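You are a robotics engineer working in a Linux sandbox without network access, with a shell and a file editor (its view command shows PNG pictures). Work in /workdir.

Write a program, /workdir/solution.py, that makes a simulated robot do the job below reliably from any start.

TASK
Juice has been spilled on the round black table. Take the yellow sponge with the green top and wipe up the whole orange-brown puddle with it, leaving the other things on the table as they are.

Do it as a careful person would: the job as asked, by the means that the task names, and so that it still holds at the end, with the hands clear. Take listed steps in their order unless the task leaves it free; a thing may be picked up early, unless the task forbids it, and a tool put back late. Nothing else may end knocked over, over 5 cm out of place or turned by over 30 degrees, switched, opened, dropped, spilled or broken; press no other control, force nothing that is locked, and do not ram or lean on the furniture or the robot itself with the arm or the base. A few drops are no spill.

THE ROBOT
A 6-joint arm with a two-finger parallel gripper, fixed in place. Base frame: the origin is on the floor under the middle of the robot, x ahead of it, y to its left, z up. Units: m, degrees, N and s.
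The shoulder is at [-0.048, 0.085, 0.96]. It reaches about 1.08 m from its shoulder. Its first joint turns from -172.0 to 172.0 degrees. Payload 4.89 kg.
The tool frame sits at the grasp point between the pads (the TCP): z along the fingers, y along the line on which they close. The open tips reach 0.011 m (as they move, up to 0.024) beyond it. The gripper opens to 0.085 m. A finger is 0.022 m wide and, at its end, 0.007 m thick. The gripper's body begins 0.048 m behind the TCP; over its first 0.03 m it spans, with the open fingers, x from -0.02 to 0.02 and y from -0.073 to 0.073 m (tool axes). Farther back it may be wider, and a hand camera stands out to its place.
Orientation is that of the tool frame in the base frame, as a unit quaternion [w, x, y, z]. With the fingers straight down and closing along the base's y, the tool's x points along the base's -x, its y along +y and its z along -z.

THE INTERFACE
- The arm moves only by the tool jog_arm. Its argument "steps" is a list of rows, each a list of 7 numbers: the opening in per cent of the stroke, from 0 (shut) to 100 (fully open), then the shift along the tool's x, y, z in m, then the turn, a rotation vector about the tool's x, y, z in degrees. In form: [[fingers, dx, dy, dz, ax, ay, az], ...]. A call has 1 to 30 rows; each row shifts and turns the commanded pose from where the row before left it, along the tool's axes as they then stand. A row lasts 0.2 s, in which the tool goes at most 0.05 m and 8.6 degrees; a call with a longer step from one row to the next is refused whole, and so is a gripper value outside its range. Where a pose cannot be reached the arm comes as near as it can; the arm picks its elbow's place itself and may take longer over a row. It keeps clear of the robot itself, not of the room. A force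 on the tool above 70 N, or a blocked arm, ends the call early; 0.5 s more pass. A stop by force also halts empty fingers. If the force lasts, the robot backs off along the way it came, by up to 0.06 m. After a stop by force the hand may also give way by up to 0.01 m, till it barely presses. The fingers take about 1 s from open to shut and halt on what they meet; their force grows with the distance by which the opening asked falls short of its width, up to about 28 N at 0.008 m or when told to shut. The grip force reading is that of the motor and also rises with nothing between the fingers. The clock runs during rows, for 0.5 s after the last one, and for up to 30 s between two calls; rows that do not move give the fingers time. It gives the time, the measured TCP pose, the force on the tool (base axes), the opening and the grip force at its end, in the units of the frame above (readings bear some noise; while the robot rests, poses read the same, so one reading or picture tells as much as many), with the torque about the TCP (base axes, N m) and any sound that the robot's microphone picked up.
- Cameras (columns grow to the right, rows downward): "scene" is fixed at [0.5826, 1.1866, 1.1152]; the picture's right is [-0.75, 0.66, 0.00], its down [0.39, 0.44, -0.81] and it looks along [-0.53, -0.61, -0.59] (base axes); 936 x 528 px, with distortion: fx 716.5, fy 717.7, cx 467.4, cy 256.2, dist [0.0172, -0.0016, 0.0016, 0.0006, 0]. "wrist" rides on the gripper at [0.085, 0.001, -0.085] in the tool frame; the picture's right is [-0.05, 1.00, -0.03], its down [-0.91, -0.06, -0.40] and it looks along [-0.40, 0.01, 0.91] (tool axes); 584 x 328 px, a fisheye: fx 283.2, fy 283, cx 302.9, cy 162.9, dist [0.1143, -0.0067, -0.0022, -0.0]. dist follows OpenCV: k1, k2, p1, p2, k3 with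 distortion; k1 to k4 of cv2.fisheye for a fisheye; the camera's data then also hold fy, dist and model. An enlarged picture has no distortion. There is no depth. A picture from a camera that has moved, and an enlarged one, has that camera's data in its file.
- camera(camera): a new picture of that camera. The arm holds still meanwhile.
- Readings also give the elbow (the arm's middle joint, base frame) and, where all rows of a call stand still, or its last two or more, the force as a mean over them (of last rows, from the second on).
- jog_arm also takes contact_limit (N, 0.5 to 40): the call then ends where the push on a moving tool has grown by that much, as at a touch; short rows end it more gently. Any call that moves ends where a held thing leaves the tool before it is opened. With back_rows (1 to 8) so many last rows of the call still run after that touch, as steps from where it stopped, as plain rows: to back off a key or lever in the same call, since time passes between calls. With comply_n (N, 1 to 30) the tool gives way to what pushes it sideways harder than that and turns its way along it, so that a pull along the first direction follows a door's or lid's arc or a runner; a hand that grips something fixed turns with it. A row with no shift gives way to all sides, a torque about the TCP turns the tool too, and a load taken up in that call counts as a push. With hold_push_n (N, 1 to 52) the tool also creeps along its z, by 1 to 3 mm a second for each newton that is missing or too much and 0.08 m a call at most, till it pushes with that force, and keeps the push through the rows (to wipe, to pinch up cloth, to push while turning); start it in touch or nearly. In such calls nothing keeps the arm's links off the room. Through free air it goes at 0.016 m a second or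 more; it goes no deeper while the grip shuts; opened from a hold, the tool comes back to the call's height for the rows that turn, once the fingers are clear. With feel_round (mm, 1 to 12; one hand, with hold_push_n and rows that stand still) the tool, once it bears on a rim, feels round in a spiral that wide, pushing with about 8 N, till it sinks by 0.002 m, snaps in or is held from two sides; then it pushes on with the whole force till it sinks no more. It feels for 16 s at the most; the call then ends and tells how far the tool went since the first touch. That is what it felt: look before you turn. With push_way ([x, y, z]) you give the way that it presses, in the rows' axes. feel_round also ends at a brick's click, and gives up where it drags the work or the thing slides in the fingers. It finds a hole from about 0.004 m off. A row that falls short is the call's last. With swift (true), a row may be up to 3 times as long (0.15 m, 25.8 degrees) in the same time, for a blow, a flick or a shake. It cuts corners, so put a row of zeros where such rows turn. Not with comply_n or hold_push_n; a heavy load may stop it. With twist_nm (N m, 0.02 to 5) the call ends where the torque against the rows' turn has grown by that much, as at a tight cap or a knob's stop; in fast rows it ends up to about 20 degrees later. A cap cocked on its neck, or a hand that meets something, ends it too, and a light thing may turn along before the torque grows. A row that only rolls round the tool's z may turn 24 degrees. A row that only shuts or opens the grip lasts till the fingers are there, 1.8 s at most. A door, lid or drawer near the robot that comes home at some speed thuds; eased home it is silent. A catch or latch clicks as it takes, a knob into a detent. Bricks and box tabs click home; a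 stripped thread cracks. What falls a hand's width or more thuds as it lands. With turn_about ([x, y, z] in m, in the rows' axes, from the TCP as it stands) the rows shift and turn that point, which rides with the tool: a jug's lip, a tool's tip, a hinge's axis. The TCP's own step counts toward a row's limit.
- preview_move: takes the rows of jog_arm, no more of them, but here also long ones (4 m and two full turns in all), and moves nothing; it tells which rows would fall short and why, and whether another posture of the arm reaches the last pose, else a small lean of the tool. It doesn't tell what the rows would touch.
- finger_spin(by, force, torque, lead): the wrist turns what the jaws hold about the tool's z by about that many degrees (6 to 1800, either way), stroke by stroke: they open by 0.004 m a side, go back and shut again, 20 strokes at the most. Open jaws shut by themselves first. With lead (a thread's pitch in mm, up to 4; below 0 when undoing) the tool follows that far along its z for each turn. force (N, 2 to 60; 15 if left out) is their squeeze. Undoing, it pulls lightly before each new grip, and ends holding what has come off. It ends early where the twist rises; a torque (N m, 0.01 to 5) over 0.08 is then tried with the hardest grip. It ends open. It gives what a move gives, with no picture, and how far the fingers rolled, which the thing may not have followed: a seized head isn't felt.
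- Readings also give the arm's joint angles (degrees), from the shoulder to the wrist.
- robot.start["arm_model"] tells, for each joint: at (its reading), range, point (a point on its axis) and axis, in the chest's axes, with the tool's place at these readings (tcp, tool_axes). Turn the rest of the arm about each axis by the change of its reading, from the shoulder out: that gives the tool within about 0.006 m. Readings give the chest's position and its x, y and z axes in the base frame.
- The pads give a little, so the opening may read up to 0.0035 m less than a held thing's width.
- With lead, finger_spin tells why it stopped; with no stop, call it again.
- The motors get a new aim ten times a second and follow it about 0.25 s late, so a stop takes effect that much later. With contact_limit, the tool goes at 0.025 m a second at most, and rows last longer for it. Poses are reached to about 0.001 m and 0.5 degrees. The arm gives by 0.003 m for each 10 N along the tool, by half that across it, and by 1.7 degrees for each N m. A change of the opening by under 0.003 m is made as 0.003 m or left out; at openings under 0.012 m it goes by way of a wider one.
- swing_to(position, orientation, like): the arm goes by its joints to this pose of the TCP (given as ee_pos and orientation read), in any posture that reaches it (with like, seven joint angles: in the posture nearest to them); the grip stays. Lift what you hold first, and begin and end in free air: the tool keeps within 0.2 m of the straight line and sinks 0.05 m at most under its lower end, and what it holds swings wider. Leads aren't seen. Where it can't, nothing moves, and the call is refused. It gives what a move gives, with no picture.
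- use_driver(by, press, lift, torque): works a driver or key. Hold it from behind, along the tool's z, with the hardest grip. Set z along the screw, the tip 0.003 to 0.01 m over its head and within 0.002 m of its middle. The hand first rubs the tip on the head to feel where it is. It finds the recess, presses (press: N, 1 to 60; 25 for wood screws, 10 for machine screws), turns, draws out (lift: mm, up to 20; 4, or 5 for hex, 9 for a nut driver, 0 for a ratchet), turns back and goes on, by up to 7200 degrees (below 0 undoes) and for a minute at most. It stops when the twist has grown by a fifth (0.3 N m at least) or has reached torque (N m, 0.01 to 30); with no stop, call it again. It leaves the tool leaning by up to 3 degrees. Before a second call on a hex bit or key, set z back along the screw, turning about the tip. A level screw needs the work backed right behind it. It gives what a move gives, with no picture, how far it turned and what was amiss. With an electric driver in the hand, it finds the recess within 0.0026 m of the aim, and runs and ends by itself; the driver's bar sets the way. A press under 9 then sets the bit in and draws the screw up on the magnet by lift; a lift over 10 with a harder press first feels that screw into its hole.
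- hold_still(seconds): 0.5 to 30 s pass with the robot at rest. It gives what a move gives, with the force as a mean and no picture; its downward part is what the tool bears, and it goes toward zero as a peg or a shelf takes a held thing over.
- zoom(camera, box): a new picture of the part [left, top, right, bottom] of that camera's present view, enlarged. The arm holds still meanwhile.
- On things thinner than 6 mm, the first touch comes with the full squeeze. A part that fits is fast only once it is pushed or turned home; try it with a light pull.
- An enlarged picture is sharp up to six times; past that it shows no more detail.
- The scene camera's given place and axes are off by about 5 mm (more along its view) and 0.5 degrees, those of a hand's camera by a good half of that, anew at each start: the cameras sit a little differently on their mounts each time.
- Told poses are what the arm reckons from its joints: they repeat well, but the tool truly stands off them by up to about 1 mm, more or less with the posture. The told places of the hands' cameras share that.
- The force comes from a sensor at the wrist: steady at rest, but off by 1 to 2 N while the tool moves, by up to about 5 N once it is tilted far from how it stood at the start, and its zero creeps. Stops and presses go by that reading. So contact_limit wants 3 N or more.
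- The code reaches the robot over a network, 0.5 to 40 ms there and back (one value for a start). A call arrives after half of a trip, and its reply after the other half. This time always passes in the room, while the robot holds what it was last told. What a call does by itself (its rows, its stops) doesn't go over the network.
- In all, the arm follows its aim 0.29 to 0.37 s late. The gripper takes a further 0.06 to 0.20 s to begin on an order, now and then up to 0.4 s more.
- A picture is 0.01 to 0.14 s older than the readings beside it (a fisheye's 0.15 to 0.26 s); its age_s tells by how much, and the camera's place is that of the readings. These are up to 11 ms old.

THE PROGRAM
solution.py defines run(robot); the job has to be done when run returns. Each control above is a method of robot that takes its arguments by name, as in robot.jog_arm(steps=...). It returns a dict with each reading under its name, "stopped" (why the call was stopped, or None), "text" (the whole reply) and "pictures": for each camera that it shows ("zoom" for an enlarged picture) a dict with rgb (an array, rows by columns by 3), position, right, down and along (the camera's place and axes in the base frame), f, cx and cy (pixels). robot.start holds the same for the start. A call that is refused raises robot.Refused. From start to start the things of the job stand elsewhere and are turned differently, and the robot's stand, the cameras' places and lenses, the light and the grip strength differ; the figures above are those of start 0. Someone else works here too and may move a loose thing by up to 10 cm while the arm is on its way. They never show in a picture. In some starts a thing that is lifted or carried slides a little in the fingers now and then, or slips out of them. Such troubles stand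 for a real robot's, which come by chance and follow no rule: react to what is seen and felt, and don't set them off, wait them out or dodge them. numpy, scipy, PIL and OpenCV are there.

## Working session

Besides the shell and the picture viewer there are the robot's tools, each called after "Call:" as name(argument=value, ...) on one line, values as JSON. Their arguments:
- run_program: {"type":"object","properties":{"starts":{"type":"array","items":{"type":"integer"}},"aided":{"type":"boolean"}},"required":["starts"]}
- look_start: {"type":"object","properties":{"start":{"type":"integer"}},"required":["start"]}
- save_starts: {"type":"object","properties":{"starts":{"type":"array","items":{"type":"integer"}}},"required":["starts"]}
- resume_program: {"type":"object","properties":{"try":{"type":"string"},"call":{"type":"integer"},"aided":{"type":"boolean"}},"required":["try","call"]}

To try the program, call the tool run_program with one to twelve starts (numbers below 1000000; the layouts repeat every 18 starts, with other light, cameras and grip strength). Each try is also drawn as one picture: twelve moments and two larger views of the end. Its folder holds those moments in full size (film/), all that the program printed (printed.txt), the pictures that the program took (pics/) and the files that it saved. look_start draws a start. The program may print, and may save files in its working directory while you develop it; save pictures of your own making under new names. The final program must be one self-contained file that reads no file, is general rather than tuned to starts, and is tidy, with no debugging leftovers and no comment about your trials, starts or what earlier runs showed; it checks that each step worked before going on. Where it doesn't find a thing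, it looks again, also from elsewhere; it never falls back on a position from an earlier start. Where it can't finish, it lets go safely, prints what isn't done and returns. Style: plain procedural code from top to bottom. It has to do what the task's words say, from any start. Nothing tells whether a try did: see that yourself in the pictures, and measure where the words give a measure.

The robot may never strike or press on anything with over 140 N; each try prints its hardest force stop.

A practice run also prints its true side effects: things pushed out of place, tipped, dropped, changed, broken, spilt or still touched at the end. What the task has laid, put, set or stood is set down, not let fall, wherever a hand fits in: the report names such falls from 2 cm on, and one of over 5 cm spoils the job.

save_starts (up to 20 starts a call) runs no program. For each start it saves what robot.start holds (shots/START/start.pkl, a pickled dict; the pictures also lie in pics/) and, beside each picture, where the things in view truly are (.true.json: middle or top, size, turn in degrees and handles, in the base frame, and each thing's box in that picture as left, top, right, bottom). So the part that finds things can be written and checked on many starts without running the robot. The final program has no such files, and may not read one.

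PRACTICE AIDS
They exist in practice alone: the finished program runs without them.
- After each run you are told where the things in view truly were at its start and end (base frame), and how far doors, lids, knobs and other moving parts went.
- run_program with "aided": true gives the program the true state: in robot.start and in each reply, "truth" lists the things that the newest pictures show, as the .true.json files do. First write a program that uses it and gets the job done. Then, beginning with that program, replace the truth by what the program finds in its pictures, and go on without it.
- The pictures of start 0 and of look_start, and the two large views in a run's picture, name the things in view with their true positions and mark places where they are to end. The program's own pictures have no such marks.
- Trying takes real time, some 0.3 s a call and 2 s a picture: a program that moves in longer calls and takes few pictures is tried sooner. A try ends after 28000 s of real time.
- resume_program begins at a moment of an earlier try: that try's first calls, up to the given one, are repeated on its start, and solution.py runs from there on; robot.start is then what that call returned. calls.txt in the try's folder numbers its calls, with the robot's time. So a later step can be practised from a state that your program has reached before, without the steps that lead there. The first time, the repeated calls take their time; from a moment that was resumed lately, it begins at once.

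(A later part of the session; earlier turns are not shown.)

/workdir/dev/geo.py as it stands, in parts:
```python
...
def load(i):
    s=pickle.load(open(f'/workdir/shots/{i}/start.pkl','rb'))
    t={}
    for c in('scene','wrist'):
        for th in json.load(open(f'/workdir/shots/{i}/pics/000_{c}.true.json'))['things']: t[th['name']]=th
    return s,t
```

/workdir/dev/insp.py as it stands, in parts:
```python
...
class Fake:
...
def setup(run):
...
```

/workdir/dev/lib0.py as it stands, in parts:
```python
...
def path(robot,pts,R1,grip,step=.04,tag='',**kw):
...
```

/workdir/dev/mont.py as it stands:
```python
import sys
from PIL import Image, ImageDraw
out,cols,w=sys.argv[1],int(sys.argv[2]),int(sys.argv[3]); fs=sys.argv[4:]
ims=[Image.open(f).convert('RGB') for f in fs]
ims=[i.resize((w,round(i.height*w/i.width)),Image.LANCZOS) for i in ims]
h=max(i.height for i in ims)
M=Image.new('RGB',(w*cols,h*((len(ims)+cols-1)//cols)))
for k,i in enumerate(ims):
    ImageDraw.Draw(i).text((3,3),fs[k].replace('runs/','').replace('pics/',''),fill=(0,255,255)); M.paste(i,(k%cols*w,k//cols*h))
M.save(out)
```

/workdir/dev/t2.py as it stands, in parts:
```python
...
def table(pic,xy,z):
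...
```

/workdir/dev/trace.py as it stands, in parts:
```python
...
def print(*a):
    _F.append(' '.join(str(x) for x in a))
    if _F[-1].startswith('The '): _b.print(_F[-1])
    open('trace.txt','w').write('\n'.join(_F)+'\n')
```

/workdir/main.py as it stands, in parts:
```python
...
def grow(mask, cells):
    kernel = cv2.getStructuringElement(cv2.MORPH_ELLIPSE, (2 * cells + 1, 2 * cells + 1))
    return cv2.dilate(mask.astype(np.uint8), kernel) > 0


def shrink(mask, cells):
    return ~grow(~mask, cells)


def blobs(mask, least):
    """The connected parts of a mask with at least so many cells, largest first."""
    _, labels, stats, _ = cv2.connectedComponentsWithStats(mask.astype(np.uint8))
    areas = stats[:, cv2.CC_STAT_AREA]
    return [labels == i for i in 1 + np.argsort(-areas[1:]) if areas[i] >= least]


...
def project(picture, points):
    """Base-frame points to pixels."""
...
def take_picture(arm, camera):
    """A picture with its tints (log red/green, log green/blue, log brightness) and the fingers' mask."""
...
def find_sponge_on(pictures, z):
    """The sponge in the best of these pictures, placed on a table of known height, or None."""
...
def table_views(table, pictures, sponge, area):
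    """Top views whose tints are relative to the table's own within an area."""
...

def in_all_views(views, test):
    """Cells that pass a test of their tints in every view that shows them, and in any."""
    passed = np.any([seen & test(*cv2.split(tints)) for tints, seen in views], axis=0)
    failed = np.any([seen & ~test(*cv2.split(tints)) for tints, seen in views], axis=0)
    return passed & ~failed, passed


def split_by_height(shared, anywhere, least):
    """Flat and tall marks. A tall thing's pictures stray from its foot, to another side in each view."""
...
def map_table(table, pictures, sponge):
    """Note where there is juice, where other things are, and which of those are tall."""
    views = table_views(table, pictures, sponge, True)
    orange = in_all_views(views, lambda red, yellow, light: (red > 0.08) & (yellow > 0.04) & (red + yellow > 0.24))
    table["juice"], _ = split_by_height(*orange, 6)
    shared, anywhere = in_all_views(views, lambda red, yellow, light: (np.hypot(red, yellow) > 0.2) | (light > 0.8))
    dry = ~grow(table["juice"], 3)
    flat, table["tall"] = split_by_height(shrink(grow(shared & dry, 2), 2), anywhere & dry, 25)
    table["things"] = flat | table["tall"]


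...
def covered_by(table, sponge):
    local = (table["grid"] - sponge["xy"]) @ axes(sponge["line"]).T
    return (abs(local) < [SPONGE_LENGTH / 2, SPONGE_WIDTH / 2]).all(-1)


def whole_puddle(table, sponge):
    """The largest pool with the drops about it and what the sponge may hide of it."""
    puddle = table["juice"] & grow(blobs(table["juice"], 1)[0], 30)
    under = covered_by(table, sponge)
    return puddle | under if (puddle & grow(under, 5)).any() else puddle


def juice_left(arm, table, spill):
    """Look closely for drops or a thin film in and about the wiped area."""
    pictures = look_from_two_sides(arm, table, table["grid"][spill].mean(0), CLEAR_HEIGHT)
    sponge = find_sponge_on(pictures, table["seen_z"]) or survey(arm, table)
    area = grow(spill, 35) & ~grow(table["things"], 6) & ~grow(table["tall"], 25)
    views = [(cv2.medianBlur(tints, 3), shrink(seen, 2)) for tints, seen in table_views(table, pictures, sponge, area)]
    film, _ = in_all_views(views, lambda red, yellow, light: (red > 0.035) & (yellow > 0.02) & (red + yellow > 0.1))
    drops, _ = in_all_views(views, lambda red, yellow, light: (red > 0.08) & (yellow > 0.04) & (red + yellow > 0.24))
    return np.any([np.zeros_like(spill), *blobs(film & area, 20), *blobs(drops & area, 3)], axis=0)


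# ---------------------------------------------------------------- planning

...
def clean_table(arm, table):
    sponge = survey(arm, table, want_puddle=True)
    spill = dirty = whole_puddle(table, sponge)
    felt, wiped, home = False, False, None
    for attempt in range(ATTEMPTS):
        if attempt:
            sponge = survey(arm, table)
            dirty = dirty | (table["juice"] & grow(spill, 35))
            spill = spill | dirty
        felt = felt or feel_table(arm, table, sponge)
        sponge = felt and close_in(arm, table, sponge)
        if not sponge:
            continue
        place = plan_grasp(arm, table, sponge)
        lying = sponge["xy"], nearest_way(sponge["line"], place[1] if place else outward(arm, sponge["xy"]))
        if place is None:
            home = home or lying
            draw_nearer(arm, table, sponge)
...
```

View /workdir/pics/z.png

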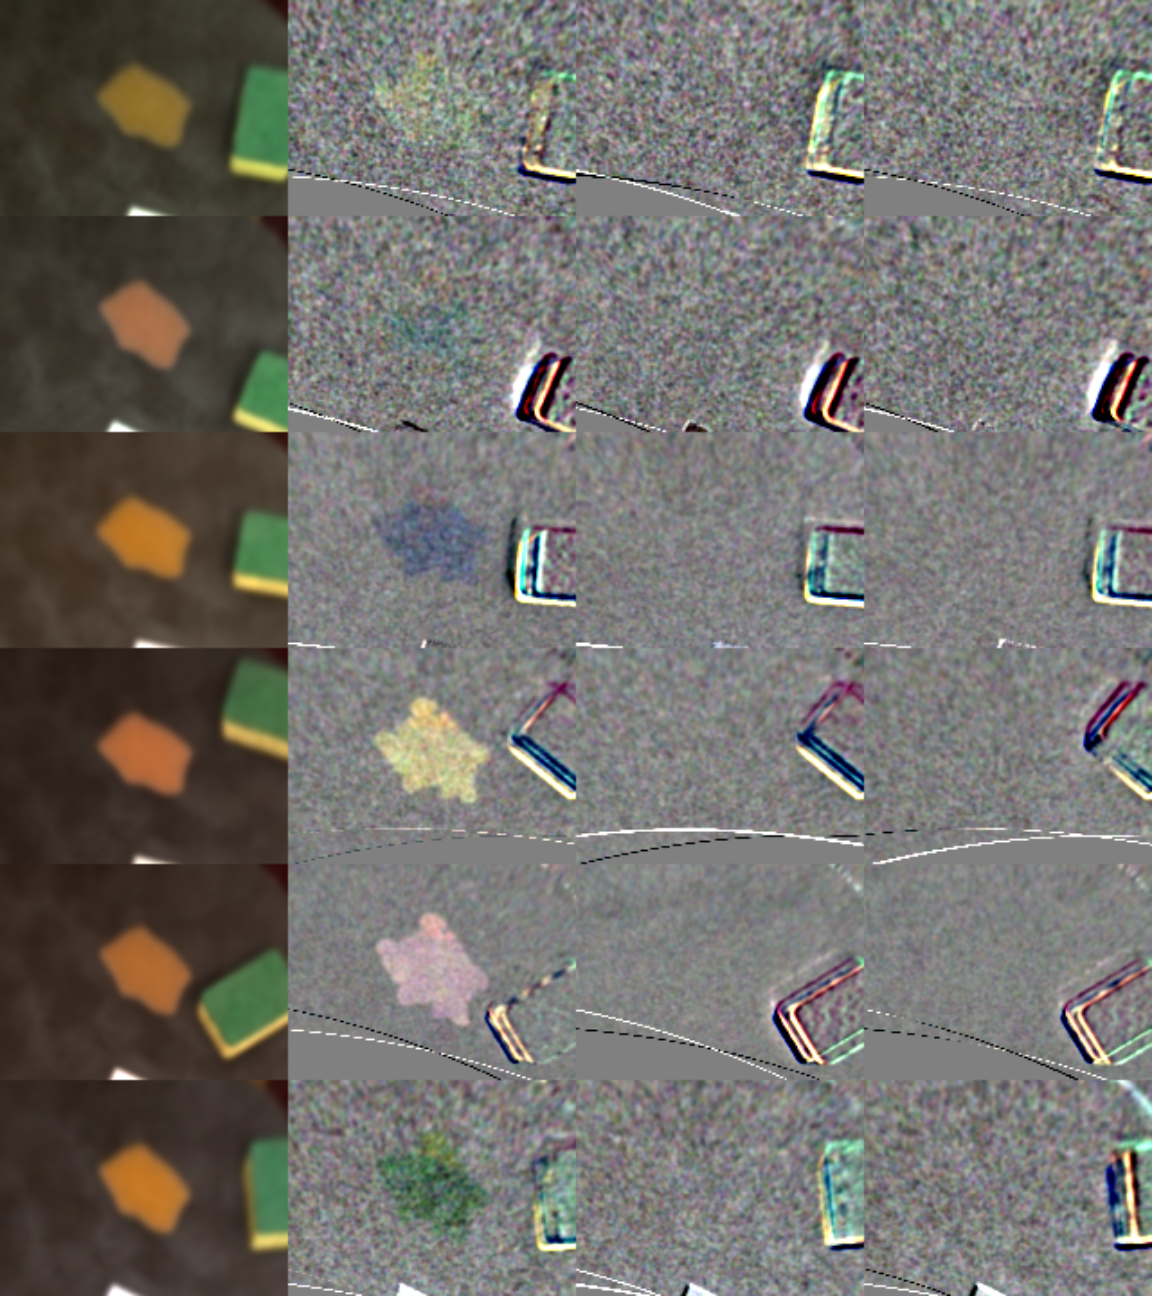

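```bash
cd /workdir && cat > dev/filme.py <<'E'
import sys,glob; sys.path.insert(0,'/workdir/dev')
from insp import *
row=[]
for n in (4,14,11,13):
    P,T,spill,ins=setup(f'010_start{n}'); _,_,_,i9=setup(f'009_start{n}')
    r,c=np.argwhere(spill).mean(0).astype(int); sl=np.s_[r-60:r+60,c-80:c+80]
    def top(p):
        uv=M.project(p,np.dstack([T['grid'],np.full(spill.shape,T['seen_z'])])).astype(np.float32)
        return cv2.remap(cv2.GaussianBlur(p['rgb'].astype(np.float32),(0,0),1.5),uv,None,1)
    ring=M.grow(spill,35)&~M.grow(spill,15)
    d=0
    for j in(0,1):
        a,b=top(i9[0][j]),top(ins[3][j]); a*=np.median((b[ring]+.1)/(a[ring]+.1),0); d=d+(a-b)/2
    print(n,d[M.shrink(spill,3)].mean(0).round(2))
    row.append(np.clip(128+25*d,0,255).astype(np.uint8)[sl][::-1])
Image.fromarray(cv2.resize(np.hstack(row),None,fx=1.8,fy=1.8)).save('/workdir/pics/z1.png')
E
python3 dev/filme.py; python3 dev/mont.py pics/z.png 3 560 runs/003_start0/pics/0{21,25,32,40,47}_zoom.png pics/z1.png runs/003_start0/pics/0{22,26,33}_wrist.png; cat runs/003_start0/printed.txt | cut -c1-200 | tail -45
```

```text
4 [-0.09 -0.12 -0.03]
14 [0.14 0.12 0.19]
11 [-0.11 -0.13 -0.14]
13 [-0.05 -0.1  -0.09]
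over t 22.0 p [0.1847, 0.9304, 0.6139] F [0.3, 0.3, -0.5] T [-0.03, 0.08, 0.01] w 0.0483 g 4.7 q [73.0, 82.0, 0.0, 40.5, 142.0, 85.4, -12.0] stop None []
press t 23.6 p [0.1856, 0.9313, 0.586] F [-0.4, -0.2, 3.4] T [-0.06, 0.06, 0.0] w 0.049 g 6.4 q [73.0, 85.4, 0.0, 38.0, 143.5, 85.7, -12.1] stop None []
wipe t 27.5 p [0.0676, 0.939, 0.5837] F [4.3, 0.7, 4.5] T [-0.04, 0.06, 0.03] w 0.049 g 6.5 q [80.9, 85.8, 0.0, 37.5, 143.4, 88.4, -5.0] stop None []
away t 29.3 p [0.1085, 0.9206, 0.7497] F [0.1, 0.5, -0.4] T [-0.04, 0.06, -0.01] w 0.0483 g 4.3 q [77.8, 66.5, 0.0, 51.6, 137.6, 86.9, -7.9] stop None []
[{'name': 'sponge', 'centre': [0.108, 0.922, 0.73], 'corners': [[0.142, 0.963, 0.717], [0.08, 0.968, 0.717], [0.074, 0.881, 0.717], [0.136, 0.876, 0.717]], 'top_z': 0.748}]
over t 30.9 p [0.0664, 0.9538, 0.6152] F [0.3, 0.3, -0.6] T [-0.03, 0.08, 0.0] w 0.0483 g 5.1 q [81.2, 85.1, 0.0, 33.3, 138.0, 88.5, -4.3] stop None []
press t 32.4 p [0.0657, 0.9553, 0.5853] F [0.4, 0.0, 4.0] T [-0.03, 0.08, 0.0] w 0.049 g 6.2 q [81.1, 88.8, 0.0, 30.4, 139.6, 88.1, -4.6] stop None []
wipe t 36.3 p [0.1847, 0.9465, 0.5837] F [-3.1, 0.8, 4.7] T [-0.06, 0.14, 0.01] w 0.049 g 6.9 q [73.2, 88.8, 0.0, 30.7, 139.5, 85.2, -12.0] stop None []
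away t 38.2 p [0.1095, 0.9208, 0.7496] F [-0.1, 0.6, -0.9] T [-0.03, 0.04, -0.01] w 0.0483 g 4.9 q [77.9, 66.6, 0.0, 51.3, 137.3, 87.4, -7.8] stop None []
[{'name': 'sponge', 'centre': [0.109, 0.923, 0.73], 'corners': [[0.143, 0.963, 0.717], [0.081, 0.968, 0.717], [0.075, 0.881, 0.717], [0.137, 0.877, 0.717]], 'top_z': 0.748}]
over t 39.9 p [0.1844, 0.9156, 0.6147] F [0.3, 1.0, -0.8] T [-0.09, 0.08, 0.01] w 0.0483 g 4.6 q [72.7, 79.5, 0.0, 46.1, 145.1, 85.4, -12.6] stop None []
press t 41.4 p [0.1841, 0.917, 0.5851] F [0.3, -0.4, 4.3] T [-0.05, 0.06, 0.0] w 0.0493 g 6.7 q [72.8, 83.0, 0.0, 43.4, 146.0, 85.5, -12.6] stop None []
wipe t 45.3 p [0.0651, 0.9243, 0.584] F [3.6, 0.8, 4.5] T [-0.07, 0.02, 0.0] w 0.049 g 5.9 q [81.0, 83.2, 0.0, 43.5, 146.8, 88.5, -4.9] stop None []
away t 47.0 p [0.1095, 0.92, 0.7502] F [0.5, 0.6, -1.1] T [-0.03, 0.12, 0.01] w 0.0483 g 4.5 q [77.8, 66.4, 0.0, 52.0, 138.0, 87.1, -7.8] stop None []
[{'name': 'sponge', 'centre': [0.109, 0.922, 0.73], 'corners': [[0.143, 0.963, 0.718], [0.081, 0.967, 0.718], [0.075, 0.881, 0.718], [0.137, 0.876, 0.717]], 'top_z': 0.748}]
over t 48.6 p [0.0653, 0.9391, 0.6135] F [0.6, 0.9, -0.7] T [-0.09, 0.12, 0.02] w 0.0483 g 5.0 q [81.0, 82.3, 0.0, 39.9, 141.8, 88.3, -4.7] stop None []
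press t 50.5 p [0.0654, 0.9396, 0.5857] F [0.4, -0.4, 3.4] T [-0.01, 0.1, 0.02] w 0.049 g 6.6 q [81.1, 85.6, 0.0, 37.4, 143.1, 88.4, -4.3] stop None []
wipe t 54.3 p [0.1832, 0.9316, 0.5832] F [-3.3, 1.0, 5.0] T [-0.05, 0.2, 0.02] w 0.049 g 5.9 q [73.1, 85.8, 0.0, 37.5, 143.1, 85.4, -11.9] stop None []
away t 56.2 p [0.1114, 0.9195, 0.7507] F [0.1, 0.8, -0.8] T [-0.07, 0.07, -0.02] w 0.0483 g 4.9 q [77.6, 66.3, 0.0, 52.2, 138.0, 87.0, -8.1] stop None []
[{'name': 'sponge', 'centre': [0.111, 0.921, 0.731], 'corners': [[0.145, 0.962, 0.719], [0.083, 0.967, 0.718], [0.077, 0.88, 0.718], [0.139, 0.876, 0.718]], 'top_z': 0.749}]
over t 57.8 p [0.1853, 0.931, 0.6148] F [0.3, 0.7, -0.7] T [-0.06, 0.09, 0.02] w 0.0483 g 4.8 q [72.9, 82.1, 0.0, 40.1, 141.5, 85.4, -12.6] stop None []
press t 59.3 p [0.1851, 0.9311, 0.5855] F [0.2, 0.0, 4.1] T [-0.06, 0.11, 0.01] w 0.049 g 6.3 q [73.0, 85.4, 0.0, 38.0, 143.3, 85.8, -12.0] stop None []
wipe t 63.2 p [0.0666, 0.9394, 0.5832] F [3.9, 0.5, 5.2] T [-0.03, 0.0, -0.01] w 0.049 g 5.9 q [81.1, 86.0, 0.0, 37.1, 143.1, 88.8, -4.4] stop None []
away t 65.0 p [0.1092, 0.9201, 0.7497] F [0.2, 0.9, -0.5] T [-0.1, 0.08, 0.0] w 0.0483 g 5.2 q [77.8, 66.5, 0.0, 51.7, 137.5, 87.0, -7.7] stop None []
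[{'name': 'sponge', 'centre': [0.109, 0.922, 0.73], 'corners': [[0.143, 0.963, 0.717], [0.081, 0.968, 0.718], [0.074, 0.881, 0.718], [0.136, 0.876, 0.717]], 'top_z': 0.748}]
over t 66.5 p [0.0648, 0.9395, 0.6151] F [0.1, 0.6, -0.8] T [-0.06, 0.07, 0.0] w 0.0483 g 4.4 q [81.1, 82.2, 0.0, 39.7, 141.5, 88.4, -4.6] stop None []
press t 68.1 p [0.0658, 0.9406, 0.5854] F [0.2, 0.9, 4.0] T [-0.14, 0.07, 0.01] w 0.049 g 6.3 q [81.0, 85.7, 0.0, 37.4, 143.4, 88.1, -4.6] stop None []
wipe t 71.8 p [0.1844, 0.9314, 0.5841] F [-3.4, 0.9, 4.2] T [-0.04, 0.07, 0.0] w 0.049 g 6.4 q [73.0, 85.6, 0.0, 37.7, 143.2, 85.4, -12.2] stop None []
away t 73.7 p [0.1101, 0.9205, 0.7507] F [0.3, 0.5, -0.7] T [-0.02, 0.08, 0.0] w 0.0483 g 5.1 q [77.9, 66.5, 0.0, 51.6, 137.6, 87.5, -7.7] stop None []
[{'name': 'sponge', 'centre': [0.109, 0.922, 0.731], 'corners': [[0.144, 0.963, 0.718], [0.082, 0.968, 0.718], [0.075, 0.881, 0.718], [0.137, 0.876, 0.718]], 'top_z': 0.748}]
```

View /workdir/pics/z.png

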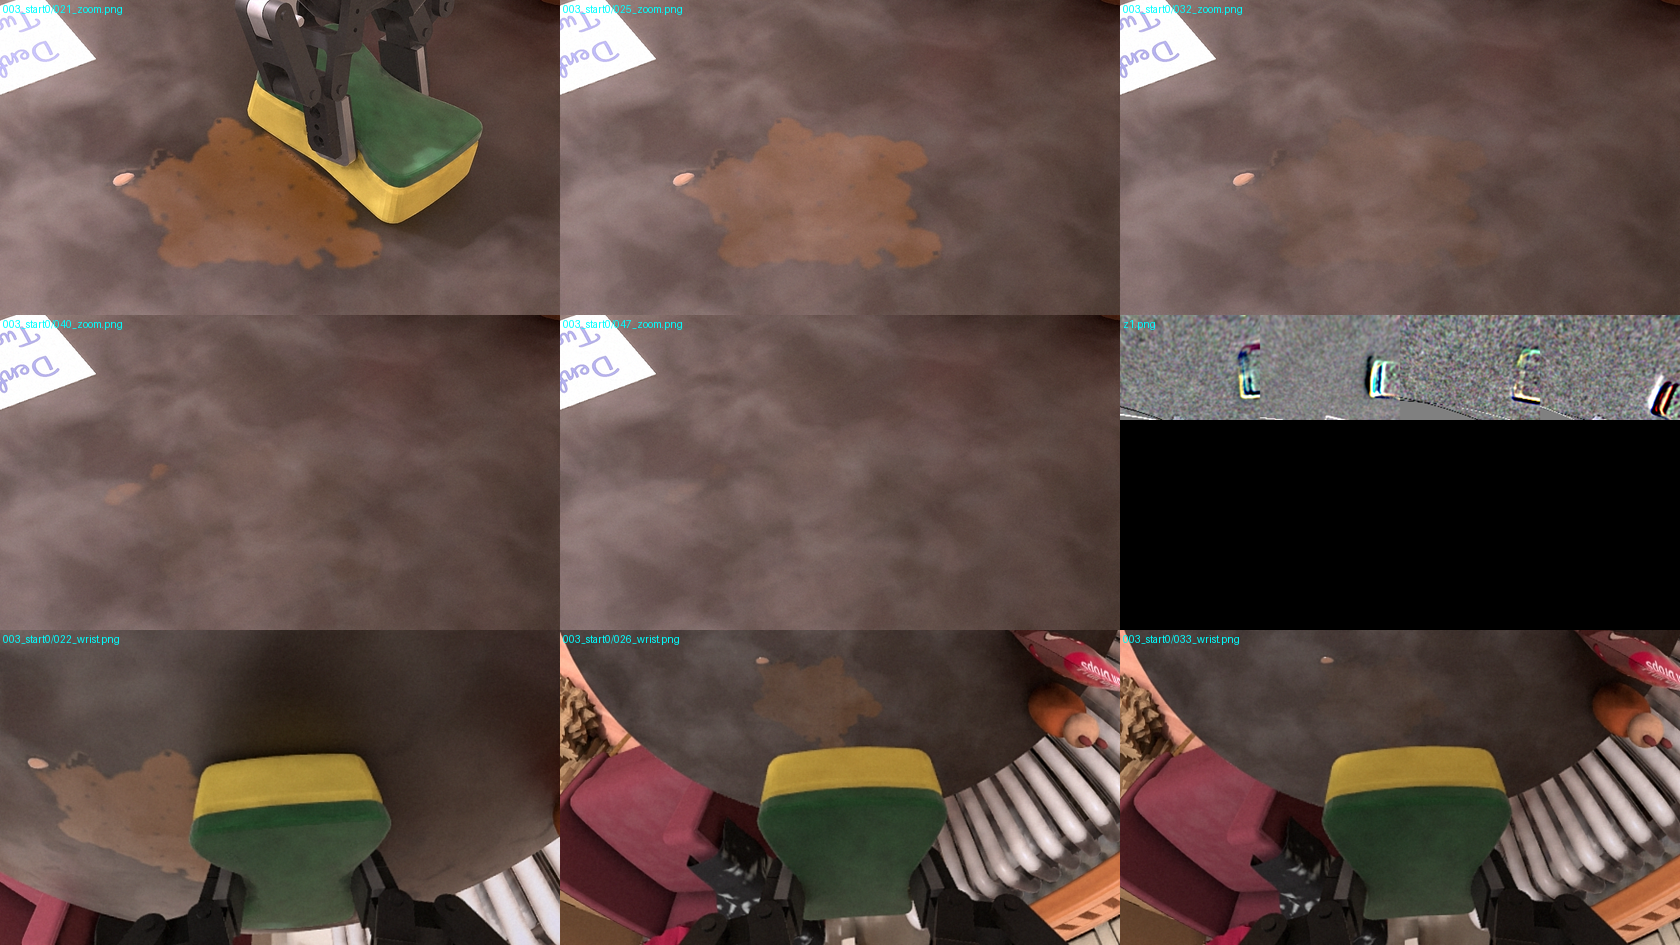

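```bash
cd /workdir && cat > dev/filmm.py <<'E'
import sys,glob,json,os; sys.path.insert(0,'/workdir/dev')
from insp import *
def level(views,area,least,lightmin):
    for th in np.arange(0.02,0.6,0.01):
        f,_=M.in_all_views(views,lambda r,y,l:(r>.35*th)&(y>.2*th)&(r+y>th)&(l>lightmin))
        if not M.blobs(f&area,least): return round(float(th),2)
def ev(name,T,spill,pp,sp):
    area=M.grow(spill,35)&~M.grow(T['things'],6)&~M.grow(T['tall'],25)
    views=[(cv2.medianBlur(t,3),M.shrink(s,2)) for t,s in M.table_views(T,pp,sp,area&~spill)]
    near=M.grow(spill,8)
    print(name,'film near',[level(views,near,20,l) for l in(-9,-.1,0)],'film area',[level(views,area,20,l) for l in(-9,-.1,0)],'drops',[level(views,area,3,l) for l in(-9,0,.1)])
for run in sorted(os.listdir('runs')):
    if run[:3] in('009','010') and run not in('009_start2','009_start9','009_start15'):
        P,T,spill,ins=setup(run)
        for k in (0,3) if run[:3]=='010' else (0,):
            ev(f'{run} {k}',T,spill,ins[k],M.find_sponge_on(ins[k],T['seen_z']))
P,T,spill,ins=setup('007_start0')
for n in ('026','033','041','048'):
    p=json.load(open(f'runs/003_start0/pics/{n}_wrist.json')); p={k:(np.array(v) if isinstance(v,list) else v) for k,v in p.items()}
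    p['rgb']=np.array(Image.open(f'runs/003_start0/pics/{n}_wrist.png').convert('RGB'))
    q=M.take_picture({'robot':Fake(p),'now':None},'scene'); q['fingers'][115:]=True
    ev(n,T,spill,[q],None)
E
python3 dev/filmm.py
```

```text
009_start1 0 film near [0.05, 0.02, 0.02] film area [0.09, 0.05, 0.02] drops [0.11, 0.03, 0.02]
009_start11 0 film near [0.03, 0.02, 0.02] film area [0.08, 0.03, 0.02] drops [0.1, 0.02, 0.02]
009_start13 0 film near [0.05, 0.02, 0.02] film area [0.08, 0.04, 0.02] drops [0.1, 0.03, 0.02]
009_start14 0 film near [0.06, 0.03, 0.02] film area [0.11, 0.05, 0.02] drops [0.12, 0.02, 0.02]
009_start16 0 film near [0.06, 0.02, 0.02] film area [0.1, 0.04, 0.02] drops [0.11, 0.02, 0.02]
009_start3 0 film near [0.06, 0.03, 0.02] film area [0.1, 0.04, 0.02] drops [0.11, 0.02, 0.02]
009_start4 0 film near [0.07, 0.02, 0.02] film area [0.12, 0.03, 0.02] drops [0.14, 0.02, 0.02]
009_start5 0 film near [0.05, 0.02, 0.02] film area [0.08, 0.03, 0.02] drops [0.09, 0.02, 0.02]
009_start7 0 film near [0.03, 0.03, 0.02] film area [0.08, 0.04, 0.02] drops [0.11, 0.02, 0.02]
010_start11 0 film near [0.04, 0.02, 0.02] film area [0.08, 0.03, 0.02] drops [0.1, 0.02, 0.02]
010_start11 3 film near [0.05, 0.02, 0.02] film area [0.07, 0.02, 0.02] drops [0.09, 0.04, 0.02]
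010_start13 0 film near [0.05, 0.02, 0.02] film area [0.08, 0.03, 0.02] drops [0.1, 0.02, 0.02]
010_start13 3 film near [0.05, 0.02, 0.02] film area [0.08, 0.04, 0.02] drops [0.11, 0.03, 0.02]
010_start14 0 film near [0.06, 0.03, 0.02] film area [0.11, 0.05, 0.02] drops [0.13, 0.02, 0.02]
010_start14 3 film near [0.06, 0.04, 0.02] film area [0.11, 0.05, 0.02] drops [0.14, 0.02, 0.02]
010_start15 0 film near [0.04, 0.04, 0.02] film area [0.1, 0.04, 0.02] drops [0.11, 0.04, 0.02]
010_start15 3 film near [0.03, 0.02, 0.02] film area [0.1, 0.02, 0.02] drops [0.11, 0.02, 0.02]
010_start2 0 film near [0.05, 0.05, 0.02] film area [0.08, 0.05, 0.02] drops [0.1, 0.02, 0.02]
010_start2 3 film near [0.04, 0.03, 0.02] film area [0.08, 0.07, 0.02] drops [0.09, 0.02, 0.02]
010_start4 0 film near [0.06, 0.02, 0.02] film area [0.13, 0.03, 0.02] drops [0.14, 0.02, 0.02]
010_start4 3 film near [0.05, 0.02, 0.02] film area [0.13, 0.02, 0.02] drops [0.14, 0.02, 0.02]
026 film near [0.34, 0.34, 0.32] film area [0.34, 0.34, 0.32] drops [0.36, 0.36, 0.24]
033 film near [0.18, 0.16, 0.09] film area [0.18, 0.16, 0.09] drops [0.19, 0.14, 0.14]
041 film near [0.07, 0.07, 0.04] film area [0.11, 0.07, 0.04] drops [0.16, 0.16, 0.1]
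048 film near [0.06, 0.03, 0.02] film area [0.1, 0.05, 0.02] drops [0.12, 0.03, 0.02]
```

```bash
cd /workdir && python3 - <<'E'
s=open('main.py').read()
def rep(a,b):
    global s
    assert s.count(a)==1,a
    s=s.replace(a,b)
a=s.index('    film, _ = in_all_views'); b=s.index('# ---------------------------------------------------------------- planning')
s=s[:a]+'''    film, _ = in_all_views(views, like_film)
    return np.any([np.zeros_like(spill), *blobs(film & area, 4)], axis=0)


'''+s[b:]
rep('''def in_all_views(views, test):''','''def like_juice(red, yellow, light):
    return (red > 0.08) & (yellow > 0.04) & (red + yellow > 0.24)


def like_film(red, yellow, light):
    """Warmer than the table. So are the table's own mottles, but they are darker as well."""
    return (red > 0.04) & (yellow > 0.02) & (red + yellow > 0.12) & (light > -0.07)


def unlike_table(red, yellow, light):
    return (np.hypot(red, yellow) > 0.2) | (light > 0.8)


def in_all_views(views, test):''')
rep('''    orange = in_all_views(views, lambda red, yellow, light: (red > 0.08) & (yellow > 0.04) & (red + yellow > 0.24))
    table["juice"], _ = split_by_height(*orange, 6)
    shared, anywhere = in_all_views(views, lambda red, yellow, light: (np.hypot(red, yellow) > 0.2) | (light > 0.8))
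''','''    table["juice"], _ = split_by_height(*in_all_views(views, like_juice), 6)
    shared, anywhere = in_all_views(views, unlike_table)
''')
rep('''    under = covered_by(table, sponge)
    return puddle | under if (puddle & grow(under, 5)).any() else puddle
''','''    under = covered_by(table, sponge) & grow(puddle, 25)
    return puddle | under if (puddle & grow(under, 5)).sum() > 30 else puddle
''')
rep('''            spill = spill | dirty
''','')
open('main.py','w').write(s)
E
sed -i "s/print(name,'film near'.*/print(name,[level(views,area,4,l) for l in(-.1,-.07,-.04)])/" dev/filmm.py; python3 dev/filmm.py | tr '\n' ';'
python3 - <<'E'
import pickle
d=pickle.load(open('/workdir/data/v2.pkl','rb'))
print(type(d), d.keys() if isinstance(d,dict) else [type(x) for x in d])
E
ls dev
```

```text
009_start1 0 [0.06, 0.05, 0.04];009_start11 0 [0.05, 0.05, 0.04];009_start13 0 [0.06, 0.05, 0.03];009_start14 0 [0.06, 0.05, 0.04];009_start16 0 [0.05, 0.03, 0.03];009_start3 0 [0.06, 0.04, 0.03];009_start4 0 [0.07, 0.04, 0.03];009_start5 0 [0.05, 0.03, 0.03];009_start7 0 [0.06, 0.04, 0.02];010_start11 0 [0.06, 0.05, 0.03];010_start11 3 [0.06, 0.05, 0.04];010_start13 0 [0.05, 0.05, 0.02];010_start13 3 [0.06, 0.05, 0.04];010_start14 0 [0.05, 0.04, 0.03];010_start14 3 [0.07, 0.05, 0.05];010_start15 0 [0.06, 0.05, 0.04];010_start15 3 [0.03, 0.03, 0.03];010_start2 0 [0.07, 0.06, 0.05];010_start2 3 [0.07, 0.05, 0.03];010_start4 0 [0.05, 0.04, 0.02];010_start4 3 [0.06, 0.04, 0.03];026 [0.36, 0.36, 0.36];033 [0.18, 0.17, 0.14];041 [0.16, 0.16, 0.16];048 [0.06, 0.06, 0.05];<class 'list'> [<class 'tuple'>, <class 'tuple'>, <class 'tuple'>, <class 'tuple'>, <class 'tuple'>]
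a.py
film.py
filmd.py
filme.py
filmm.py
filmv.py
geo.py
insp.py
kin.py
lib0.py
mont.py
per.py
seat.py
seat2.py
t1.py
t2.py
t3.py
trace.py
```

```bash
cd /workdir && sed -i 's/(red + yellow > 0.12)/(red + yellow > 0.11)/' main.py && cat main.py dev/trace.py > solution.py
```

```text
(no output)
```

Call:
run_program(starts=[20,22,24,26,27,28,30,32,33,35,51,38])

```text
start 20: the program ran to its end; ended at 116 s after 48 calls; force stops 0; side effects: none; picture: runs/011_start20/film.png
truly, at the start (base frame, m): sponge middle [0.414, 0.752, 0.574]; drinking glass middle [0.019, 0.682, 0.62], turned -41.0 degrees; tube cap middle [0.208, 0.564, 0.635], turned -31.0 degrees; vitamin tube middle [0.208, 0.564, 0.598], turned -31.0 degrees; sweet bag middle [0.078, 0.791, 0.612], turned -26.0 degrees; felt fox middle [0.058, 0.864, 0.598], turned -21.0 degrees; appointment card middle [0.295, 0.646, 0.558], turned -26.0 degrees; round table middle [0.237, 0.702, 0.282], turned -21.0 degrees
truly, at the end (base frame, m): sponge middle [0.415, 0.75, 0.574]; sweet bag middle [0.078, 0.791, 0.612], turned -26.0 degrees; felt fox middle [0.058, 0.864, 0.598], turned -21.0 degrees; appointment card middle [0.295, 0.646, 0.558], turned -26.0 degrees; tube cap middle [0.208, 0.564, 0.635], turned -31.0 degrees; vitamin tube middle [0.208, 0.564, 0.598], turned -31.0 degrees; drinking glass middle [0.019, 0.682, 0.62], turned -41.0 degrees; round table middle [0.237, 0.702, 0.282], turned -21.0 degrees
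The juice is wiped up and the sponge is back on the table.

start 22: the program ran to its end; ended at 114 s after 47 calls; force stops 0; side effects: none; picture: runs/011_start22/film.png
truly, at the start (base frame, m): sponge middle [0.474, 0.852, 0.564]; drinking glass middle [0.043, 0.76, 0.61], turned -42.0 degrees; flower pot middle [-0.34, 0.901, 0.79], turned -52.0 degrees
truly, at the end (base frame, m): sponge middle [0.473, 0.851, 0.564]; sweet bag middle [0.105, 0.868, 0.603], turned -27.0 degrees; felt fox middle [0.086, 0.941, 0.589], turned -22.0 degrees; appointment card middle [0.318, 0.717, 0.548], turned -27.0 degrees; tube cap middle [0.228, 0.637, 0.626], turned -32.0 degrees; vitamin tube middle [0.228, 0.637, 0.589], turned -32.0 degrees; drinking glass middle [0.043, 0.76, 0.61], turned -42.0 degrees; round table middle [0.261, 0.774, 0.273], turned -22.0 degrees; black dish middle [-0.113, 1.066, 0.728], turned -7.0 degrees
The juice is wiped up and the sponge is back on the table.

start 24: the program ran to its end; ended at 115 s after 48 calls; force stops 0; side effects: none; picture: runs/011_start24/film.png
truly, at the start (base frame, m): sponge middle [0.464, 0.774, 0.566]; drinking glass middle [0.046, 0.708, 0.613], turned -42.0 degrees; tube cap middle [0.232, 0.587, 0.628], turned -32.0 degrees; vitamin tube middle [0.232, 0.587, 0.591], turned -32.0 degrees; sweet bag middle [0.106, 0.817, 0.605], turned -27.0 degrees; felt fox middle [0.087, 0.89, 0.591], turned -22.0 degrees; appointment card middle [0.321, 0.668, 0.55], turned -27.0 degrees; round table middle [0.263, 0.724, 0.275], turned -22.0 degrees
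truly, at the end (base frame, m): sponge middle [0.463, 0.774, 0.566]; sweet bag middle [0.106, 0.817, 0.605], turned -27.0 degrees; felt fox middle [0.087, 0.89, 0.591], turned -22.0 degrees; tube cap middle [0.232, 0.587, 0.628], turned -32.0 degrees; appointment card middle [0.321, 0.668, 0.55], turned -27.0 degrees; drinking glass middle [0.046, 0.708, 0.613], turned -42.0 degrees; vitamin tube middle [0.232, 0.587, 0.591], turned -32.0 degrees; round table middle [0.263, 0.724, 0.275], turned -22.0 degrees; black dish middle [-0.142, 1.021, 0.731], turned -75.0 degrees
The juice is wiped up and the sponge is back on the table.

start 26: the program ran to its end; ended at 119 s after 48 calls; force stops 0; side effects: none; picture: runs/011_start26/film.png
truly, at the start (base frame, m): sponge middle [0.371, 0.762, 0.574]; tube cap middle [0.16, 0.581, 0.636], turned -28.0 degrees; vitamin tube middle [0.16, 0.581, 0.599], turned -28.0 degrees; appointment card middle [0.244, 0.668, 0.558], turned -23.0 degrees; drinking glass middle [-0.034, 0.69, 0.62], turned -38.0 degrees
truly, at the end (base frame, m): sponge middle [0.37, 0.762, 0.574]; sweet bag middle [0.02, 0.802, 0.613], turned -23.0 degrees; felt fox middle [-0.004, 0.874, 0.599], turned -18.0 degrees; appointment card middle [0.244, 0.668, 0.558], turned -23.0 degrees; tube cap middle [0.16, 0.581, 0.636], turned -28.0 degrees; drinking glass middle [-0.034, 0.69, 0.62], turned -38.0 degrees; vitamin tube middle [0.16, 0.581, 0.599], turned -28.0 degrees; round table middle [0.182, 0.72, 0.283], turned -18.0 degrees
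The juice is wiped up and the sponge is back on the table.

start 27: the program ran to its end; ended at 122 s after 53 calls; force stops 0; side effects: none; picture: runs/011_start27/film.png
truly, at the start (base frame, m): sponge middle [0.288, 0.802, 0.559]; tube cap middle [0.09, 0.673, 0.621], turned -21.0 degrees; drinking glass middle [-0.115, 0.758, 0.605], turned -31.0 degrees; vitamin tube middle [0.09, 0.673, 0.583], turned -21.0 degrees; sweet bag middle [-0.075, 0.876, 0.597], turned -16.0 degrees; appointment card middle [0.163, 0.769, 0.543], turned -16.0 degrees; felt fox middle [-0.108, 0.945, 0.583], turned -11.0 degrees
truly, at the end (base frame, m): sponge middle [0.288, 0.8, 0.559]; tube cap middle [0.09, 0.673, 0.621], turned -21.0 degrees; drinking glass middle [-0.115, 0.758, 0.605], turned -31.0 degrees; vitamin tube middle [0.09, 0.673, 0.583], turned -21.0 degrees; sweet bag middle [-0.075, 0.876, 0.597], turned -16.0 degrees; appointment card middle [0.163, 0.769, 0.543], turned -16.0 degrees; felt fox middle [-0.108, 0.945, 0.583], turned -11.0 degrees
The juice is wiped up and the sponge is back on the table.

start 28: the program ran to its end; ended at 109 s after 46 calls; force stops 0; side effects: none; picture: runs/011_start28/film.png
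truly, at the start (base frame, m): sponge middle [0.406, 0.751, 0.563]; tube cap middle [0.199, 0.596, 0.625], turned -30.0 degrees; vitamin tube middle [0.199, 0.596, 0.587], turned -30.0 degrees
truly, at the end (base frame, m): sponge middle [0.403, 0.754, 0.563]; sweet bag middle [0.068, 0.823, 0.601], turned -25.0 degrees; felt fox middle [0.046, 0.895, 0.587], turned -20.0 degrees; appointment card middle [0.285, 0.679, 0.547], turned -25.0 degrees; tube cap middle [0.199, 0.596, 0.625], turned -30.0 degrees; vitamin tube middle [0.199, 0.596, 0.587], turned -30.0 degrees; drinking glass middle [0.01, 0.713, 0.609], turned -40.0 degrees; round table middle [0.226, 0.734, 0.271], turned -20.0 degrees
The juice is wiped up and the sponge is back on the table.

start 30: the program ran to its end; ended at 116 s after 47 calls; force stops 0; side effects: none; picture: runs/011_start30/film.png
truly, at the start (base frame, m): sponge middle [0.407, 0.801, 0.576]; tube cap middle [0.17, 0.613, 0.638], turned -29.0 degrees; drinking glass middle [-0.02, 0.727, 0.622], turned -39.0 degrees; vitamin tube middle [0.17, 0.613, 0.601], turned -29.0 degrees; sweet bag middle [0.036, 0.837, 0.615], turned -24.0 degrees; appointment card middle [0.256, 0.697, 0.56], turned -24.0 degrees; felt fox middle [0.014, 0.91, 0.601], turned -19.0 degrees; round table middle [0.196, 0.751, 0.285], turned -19.0 degrees
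truly, at the end (base frame, m): sponge middle [0.408, 0.801, 0.576]; sweet bag middle [0.036, 0.837, 0.615], turned -24.0 degrees; felt fox middle [0.014, 0.91, 0.601], turned -19.0 degrees; appointment card middle [0.256, 0.697, 0.56], turned -24.0 degrees; tube cap middle [0.17, 0.613, 0.638], turned -29.0 degrees; vitamin tube middle [0.17, 0.613, 0.601], turned -29.0 degrees; drinking glass middle [-0.02, 0.727, 0.622], turned -39.0 degrees; round table middle [0.196, 0.751, 0.285], turned -19.0 degrees
The juice is wiped up and the sponge is back on the table.

start 32: the program ran to its end; ended at 116 s after 47 calls; force stops 0; side effects: none; picture: runs/011_start32/film.png
truly, at the start (base frame, m): sponge middle [0.287, 0.873, 0.572]; tube cap middle [0.098, 0.651, 0.634], turned -18.0 degrees; vitamin tube middle [0.098, 0.651, 0.597], turned -18.0 degrees; drinking glass middle [-0.111, 0.726, 0.618], turned -28.0 degrees; sweet bag middle [-0.077, 0.846, 0.611], turned -13.0 degrees; appointment card middle [0.166, 0.75, 0.556], turned -13.0 degrees; round table middle [0.096, 0.792, 0.281], turned -8.0 degrees; felt fox middle [-0.113, 0.912, 0.597], turned -8.0 degrees
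truly, at the end (base frame, m): sponge middle [0.275, 0.868, 0.572]; sweet bag middle [-0.077, 0.846, 0.611], turned -13.0 degrees; felt fox middle [-0.113, 0.912, 0.597], turned -8.0 degrees; appointment card middle [0.166, 0.75, 0.556], turned -13.0 degrees; tube cap middle [0.098, 0.651, 0.634], turned -18.0 degrees; vitamin tube middle [0.098, 0.651, 0.597], turned -18.0 degrees; drinking glass middle [-0.111, 0.726, 0.618], turned -28.0 degrees; round table middle [0.096, 0.792, 0.281], turned -8.0 degrees
The juice is wiped up and the sponge is back on the table.

start 33: the program ran to its end; ended at 166 s after 74 calls; force stops 0; side effects: none; picture: runs/011_start33/film.png
truly, at the start (base frame, m): sponge middle [0.243, 0.954, 0.564]; tube cap middle [0.058, 0.668, 0.626], turned -19.0 degrees; vitamin tube middle [0.058, 0.668, 0.588], turned -19.0 degrees
truly, at the end (base frame, m): sponge middle [0.225, 0.913, 0.564]; sweet bag middle [-0.113, 0.866, 0.602], turned -14.0 degrees; felt fox middle [-0.147, 0.934, 0.588], turned -9.0 degrees; tube cap middle [0.058, 0.668, 0.626], turned -19.0 degrees; appointment card middle [0.128, 0.765, 0.548], turned -14.0 degrees; drinking glass middle [-0.15, 0.748, 0.61], turned -29.0 degrees; vitamin tube middle [0.058, 0.668, 0.588], turned -19.0 degrees; round table middle [0.06, 0.809, 0.272], turned -9.0 degrees
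The juice is wiped up and the sponge is back on the table.

start 35: the program ran to its end; ended at 115 s after 48 calls; force stops 0; side effects: none; picture: runs/011_start35/film.png
truly, at the start (base frame, m): sponge middle [0.333, 0.815, 0.56]; tube cap middle [0.116, 0.619, 0.622], turned -26.0 degrees; vitamin tube middle [0.116, 0.619, 0.585], turned -26.0 degrees; appointment card middle [0.196, 0.708, 0.544], turned -21.0 degrees
truly, at the end (base frame, m): sponge middle [0.334, 0.815, 0.56]; sweet bag middle [-0.032, 0.835, 0.599], turned -21.0 degrees; appointment card middle [0.196, 0.708, 0.544], turned -21.0 degrees; felt fox middle [-0.058, 0.906, 0.585], turned -16.0 degrees; tube cap middle [0.116, 0.619, 0.622], turned -26.0 degrees; vitamin tube middle [0.116, 0.619, 0.585], turned -26.0 degrees; drinking glass middle [-0.081, 0.721, 0.607], turned -36.0 degrees; round table middle [0.133, 0.758, 0.269], turned -16.0 degrees
The juice is wiped up and the sponge is back on the table.

start 51: the program ran to its end; ended at 166 s after 78 calls; force stops 0; side effects: none; picture: runs/011_start51/film.png
truly, at the start (base frame, m): sponge middle [0.243, 0.954, 0.566]
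truly, at the end (base frame, m): sponge middle [0.237, 0.911, 0.566]; sweet bag middle [-0.113, 0.867, 0.605], turned -15.0 degrees; felt fox middle [-0.147, 0.934, 0.591], turned -10.0 degrees; appointment card middle [0.128, 0.765, 0.55], turned -15.0 degrees; tube cap middle [0.058, 0.668, 0.628], turned -20.0 degrees; vitamin tube middle [0.058, 0.668, 0.591], turned -20.0 degrees; drinking glass middle [-0.15, 0.748, 0.613], turned -30.0 degrees; round table middle [0.06, 0.809, 0.275], turned -10.0 degrees
The juice is wiped up and the sponge is back on the table.

start 38: the program ran to its end; ended at 118 s after 47 calls; force stops 0; side effects: none; picture: runs/011_start38/film.png
truly, at the start (base frame, m): sponge middle [0.413, 0.752, 0.561]; tube cap middle [0.207, 0.564, 0.623], turned -31.0 degrees; vitamin tube middle [0.207, 0.564, 0.585], turned -31.0 degrees; drinking glass middle [0.019, 0.682, 0.607], turned -41.0 degrees; sweet bag middle [0.078, 0.791, 0.599], turned -26.0 degrees; appointment card middle [0.295, 0.646, 0.545], turned -26.0 degrees
truly, at the end (base frame, m): sponge middle [0.415, 0.752, 0.561]; sweet bag middle [0.078, 0.791, 0.599], turned -26.0 degrees; felt fox middle [0.057, 0.864, 0.585], turned -21.0 degrees; appointment card middle [0.295, 0.646, 0.545], turned -26.0 degrees; tube cap middle [0.207, 0.564, 0.623], turned -31.0 degrees; vitamin tube middle [0.207, 0.564, 0.585], turned -31.0 degrees; drinking glass middle [0.019, 0.682, 0.607], turned -41.0 degrees; round table middle [0.236, 0.702, 0.269], turned -21.0 degrees
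The juice is wiped up and the sponge is back on the table.
```

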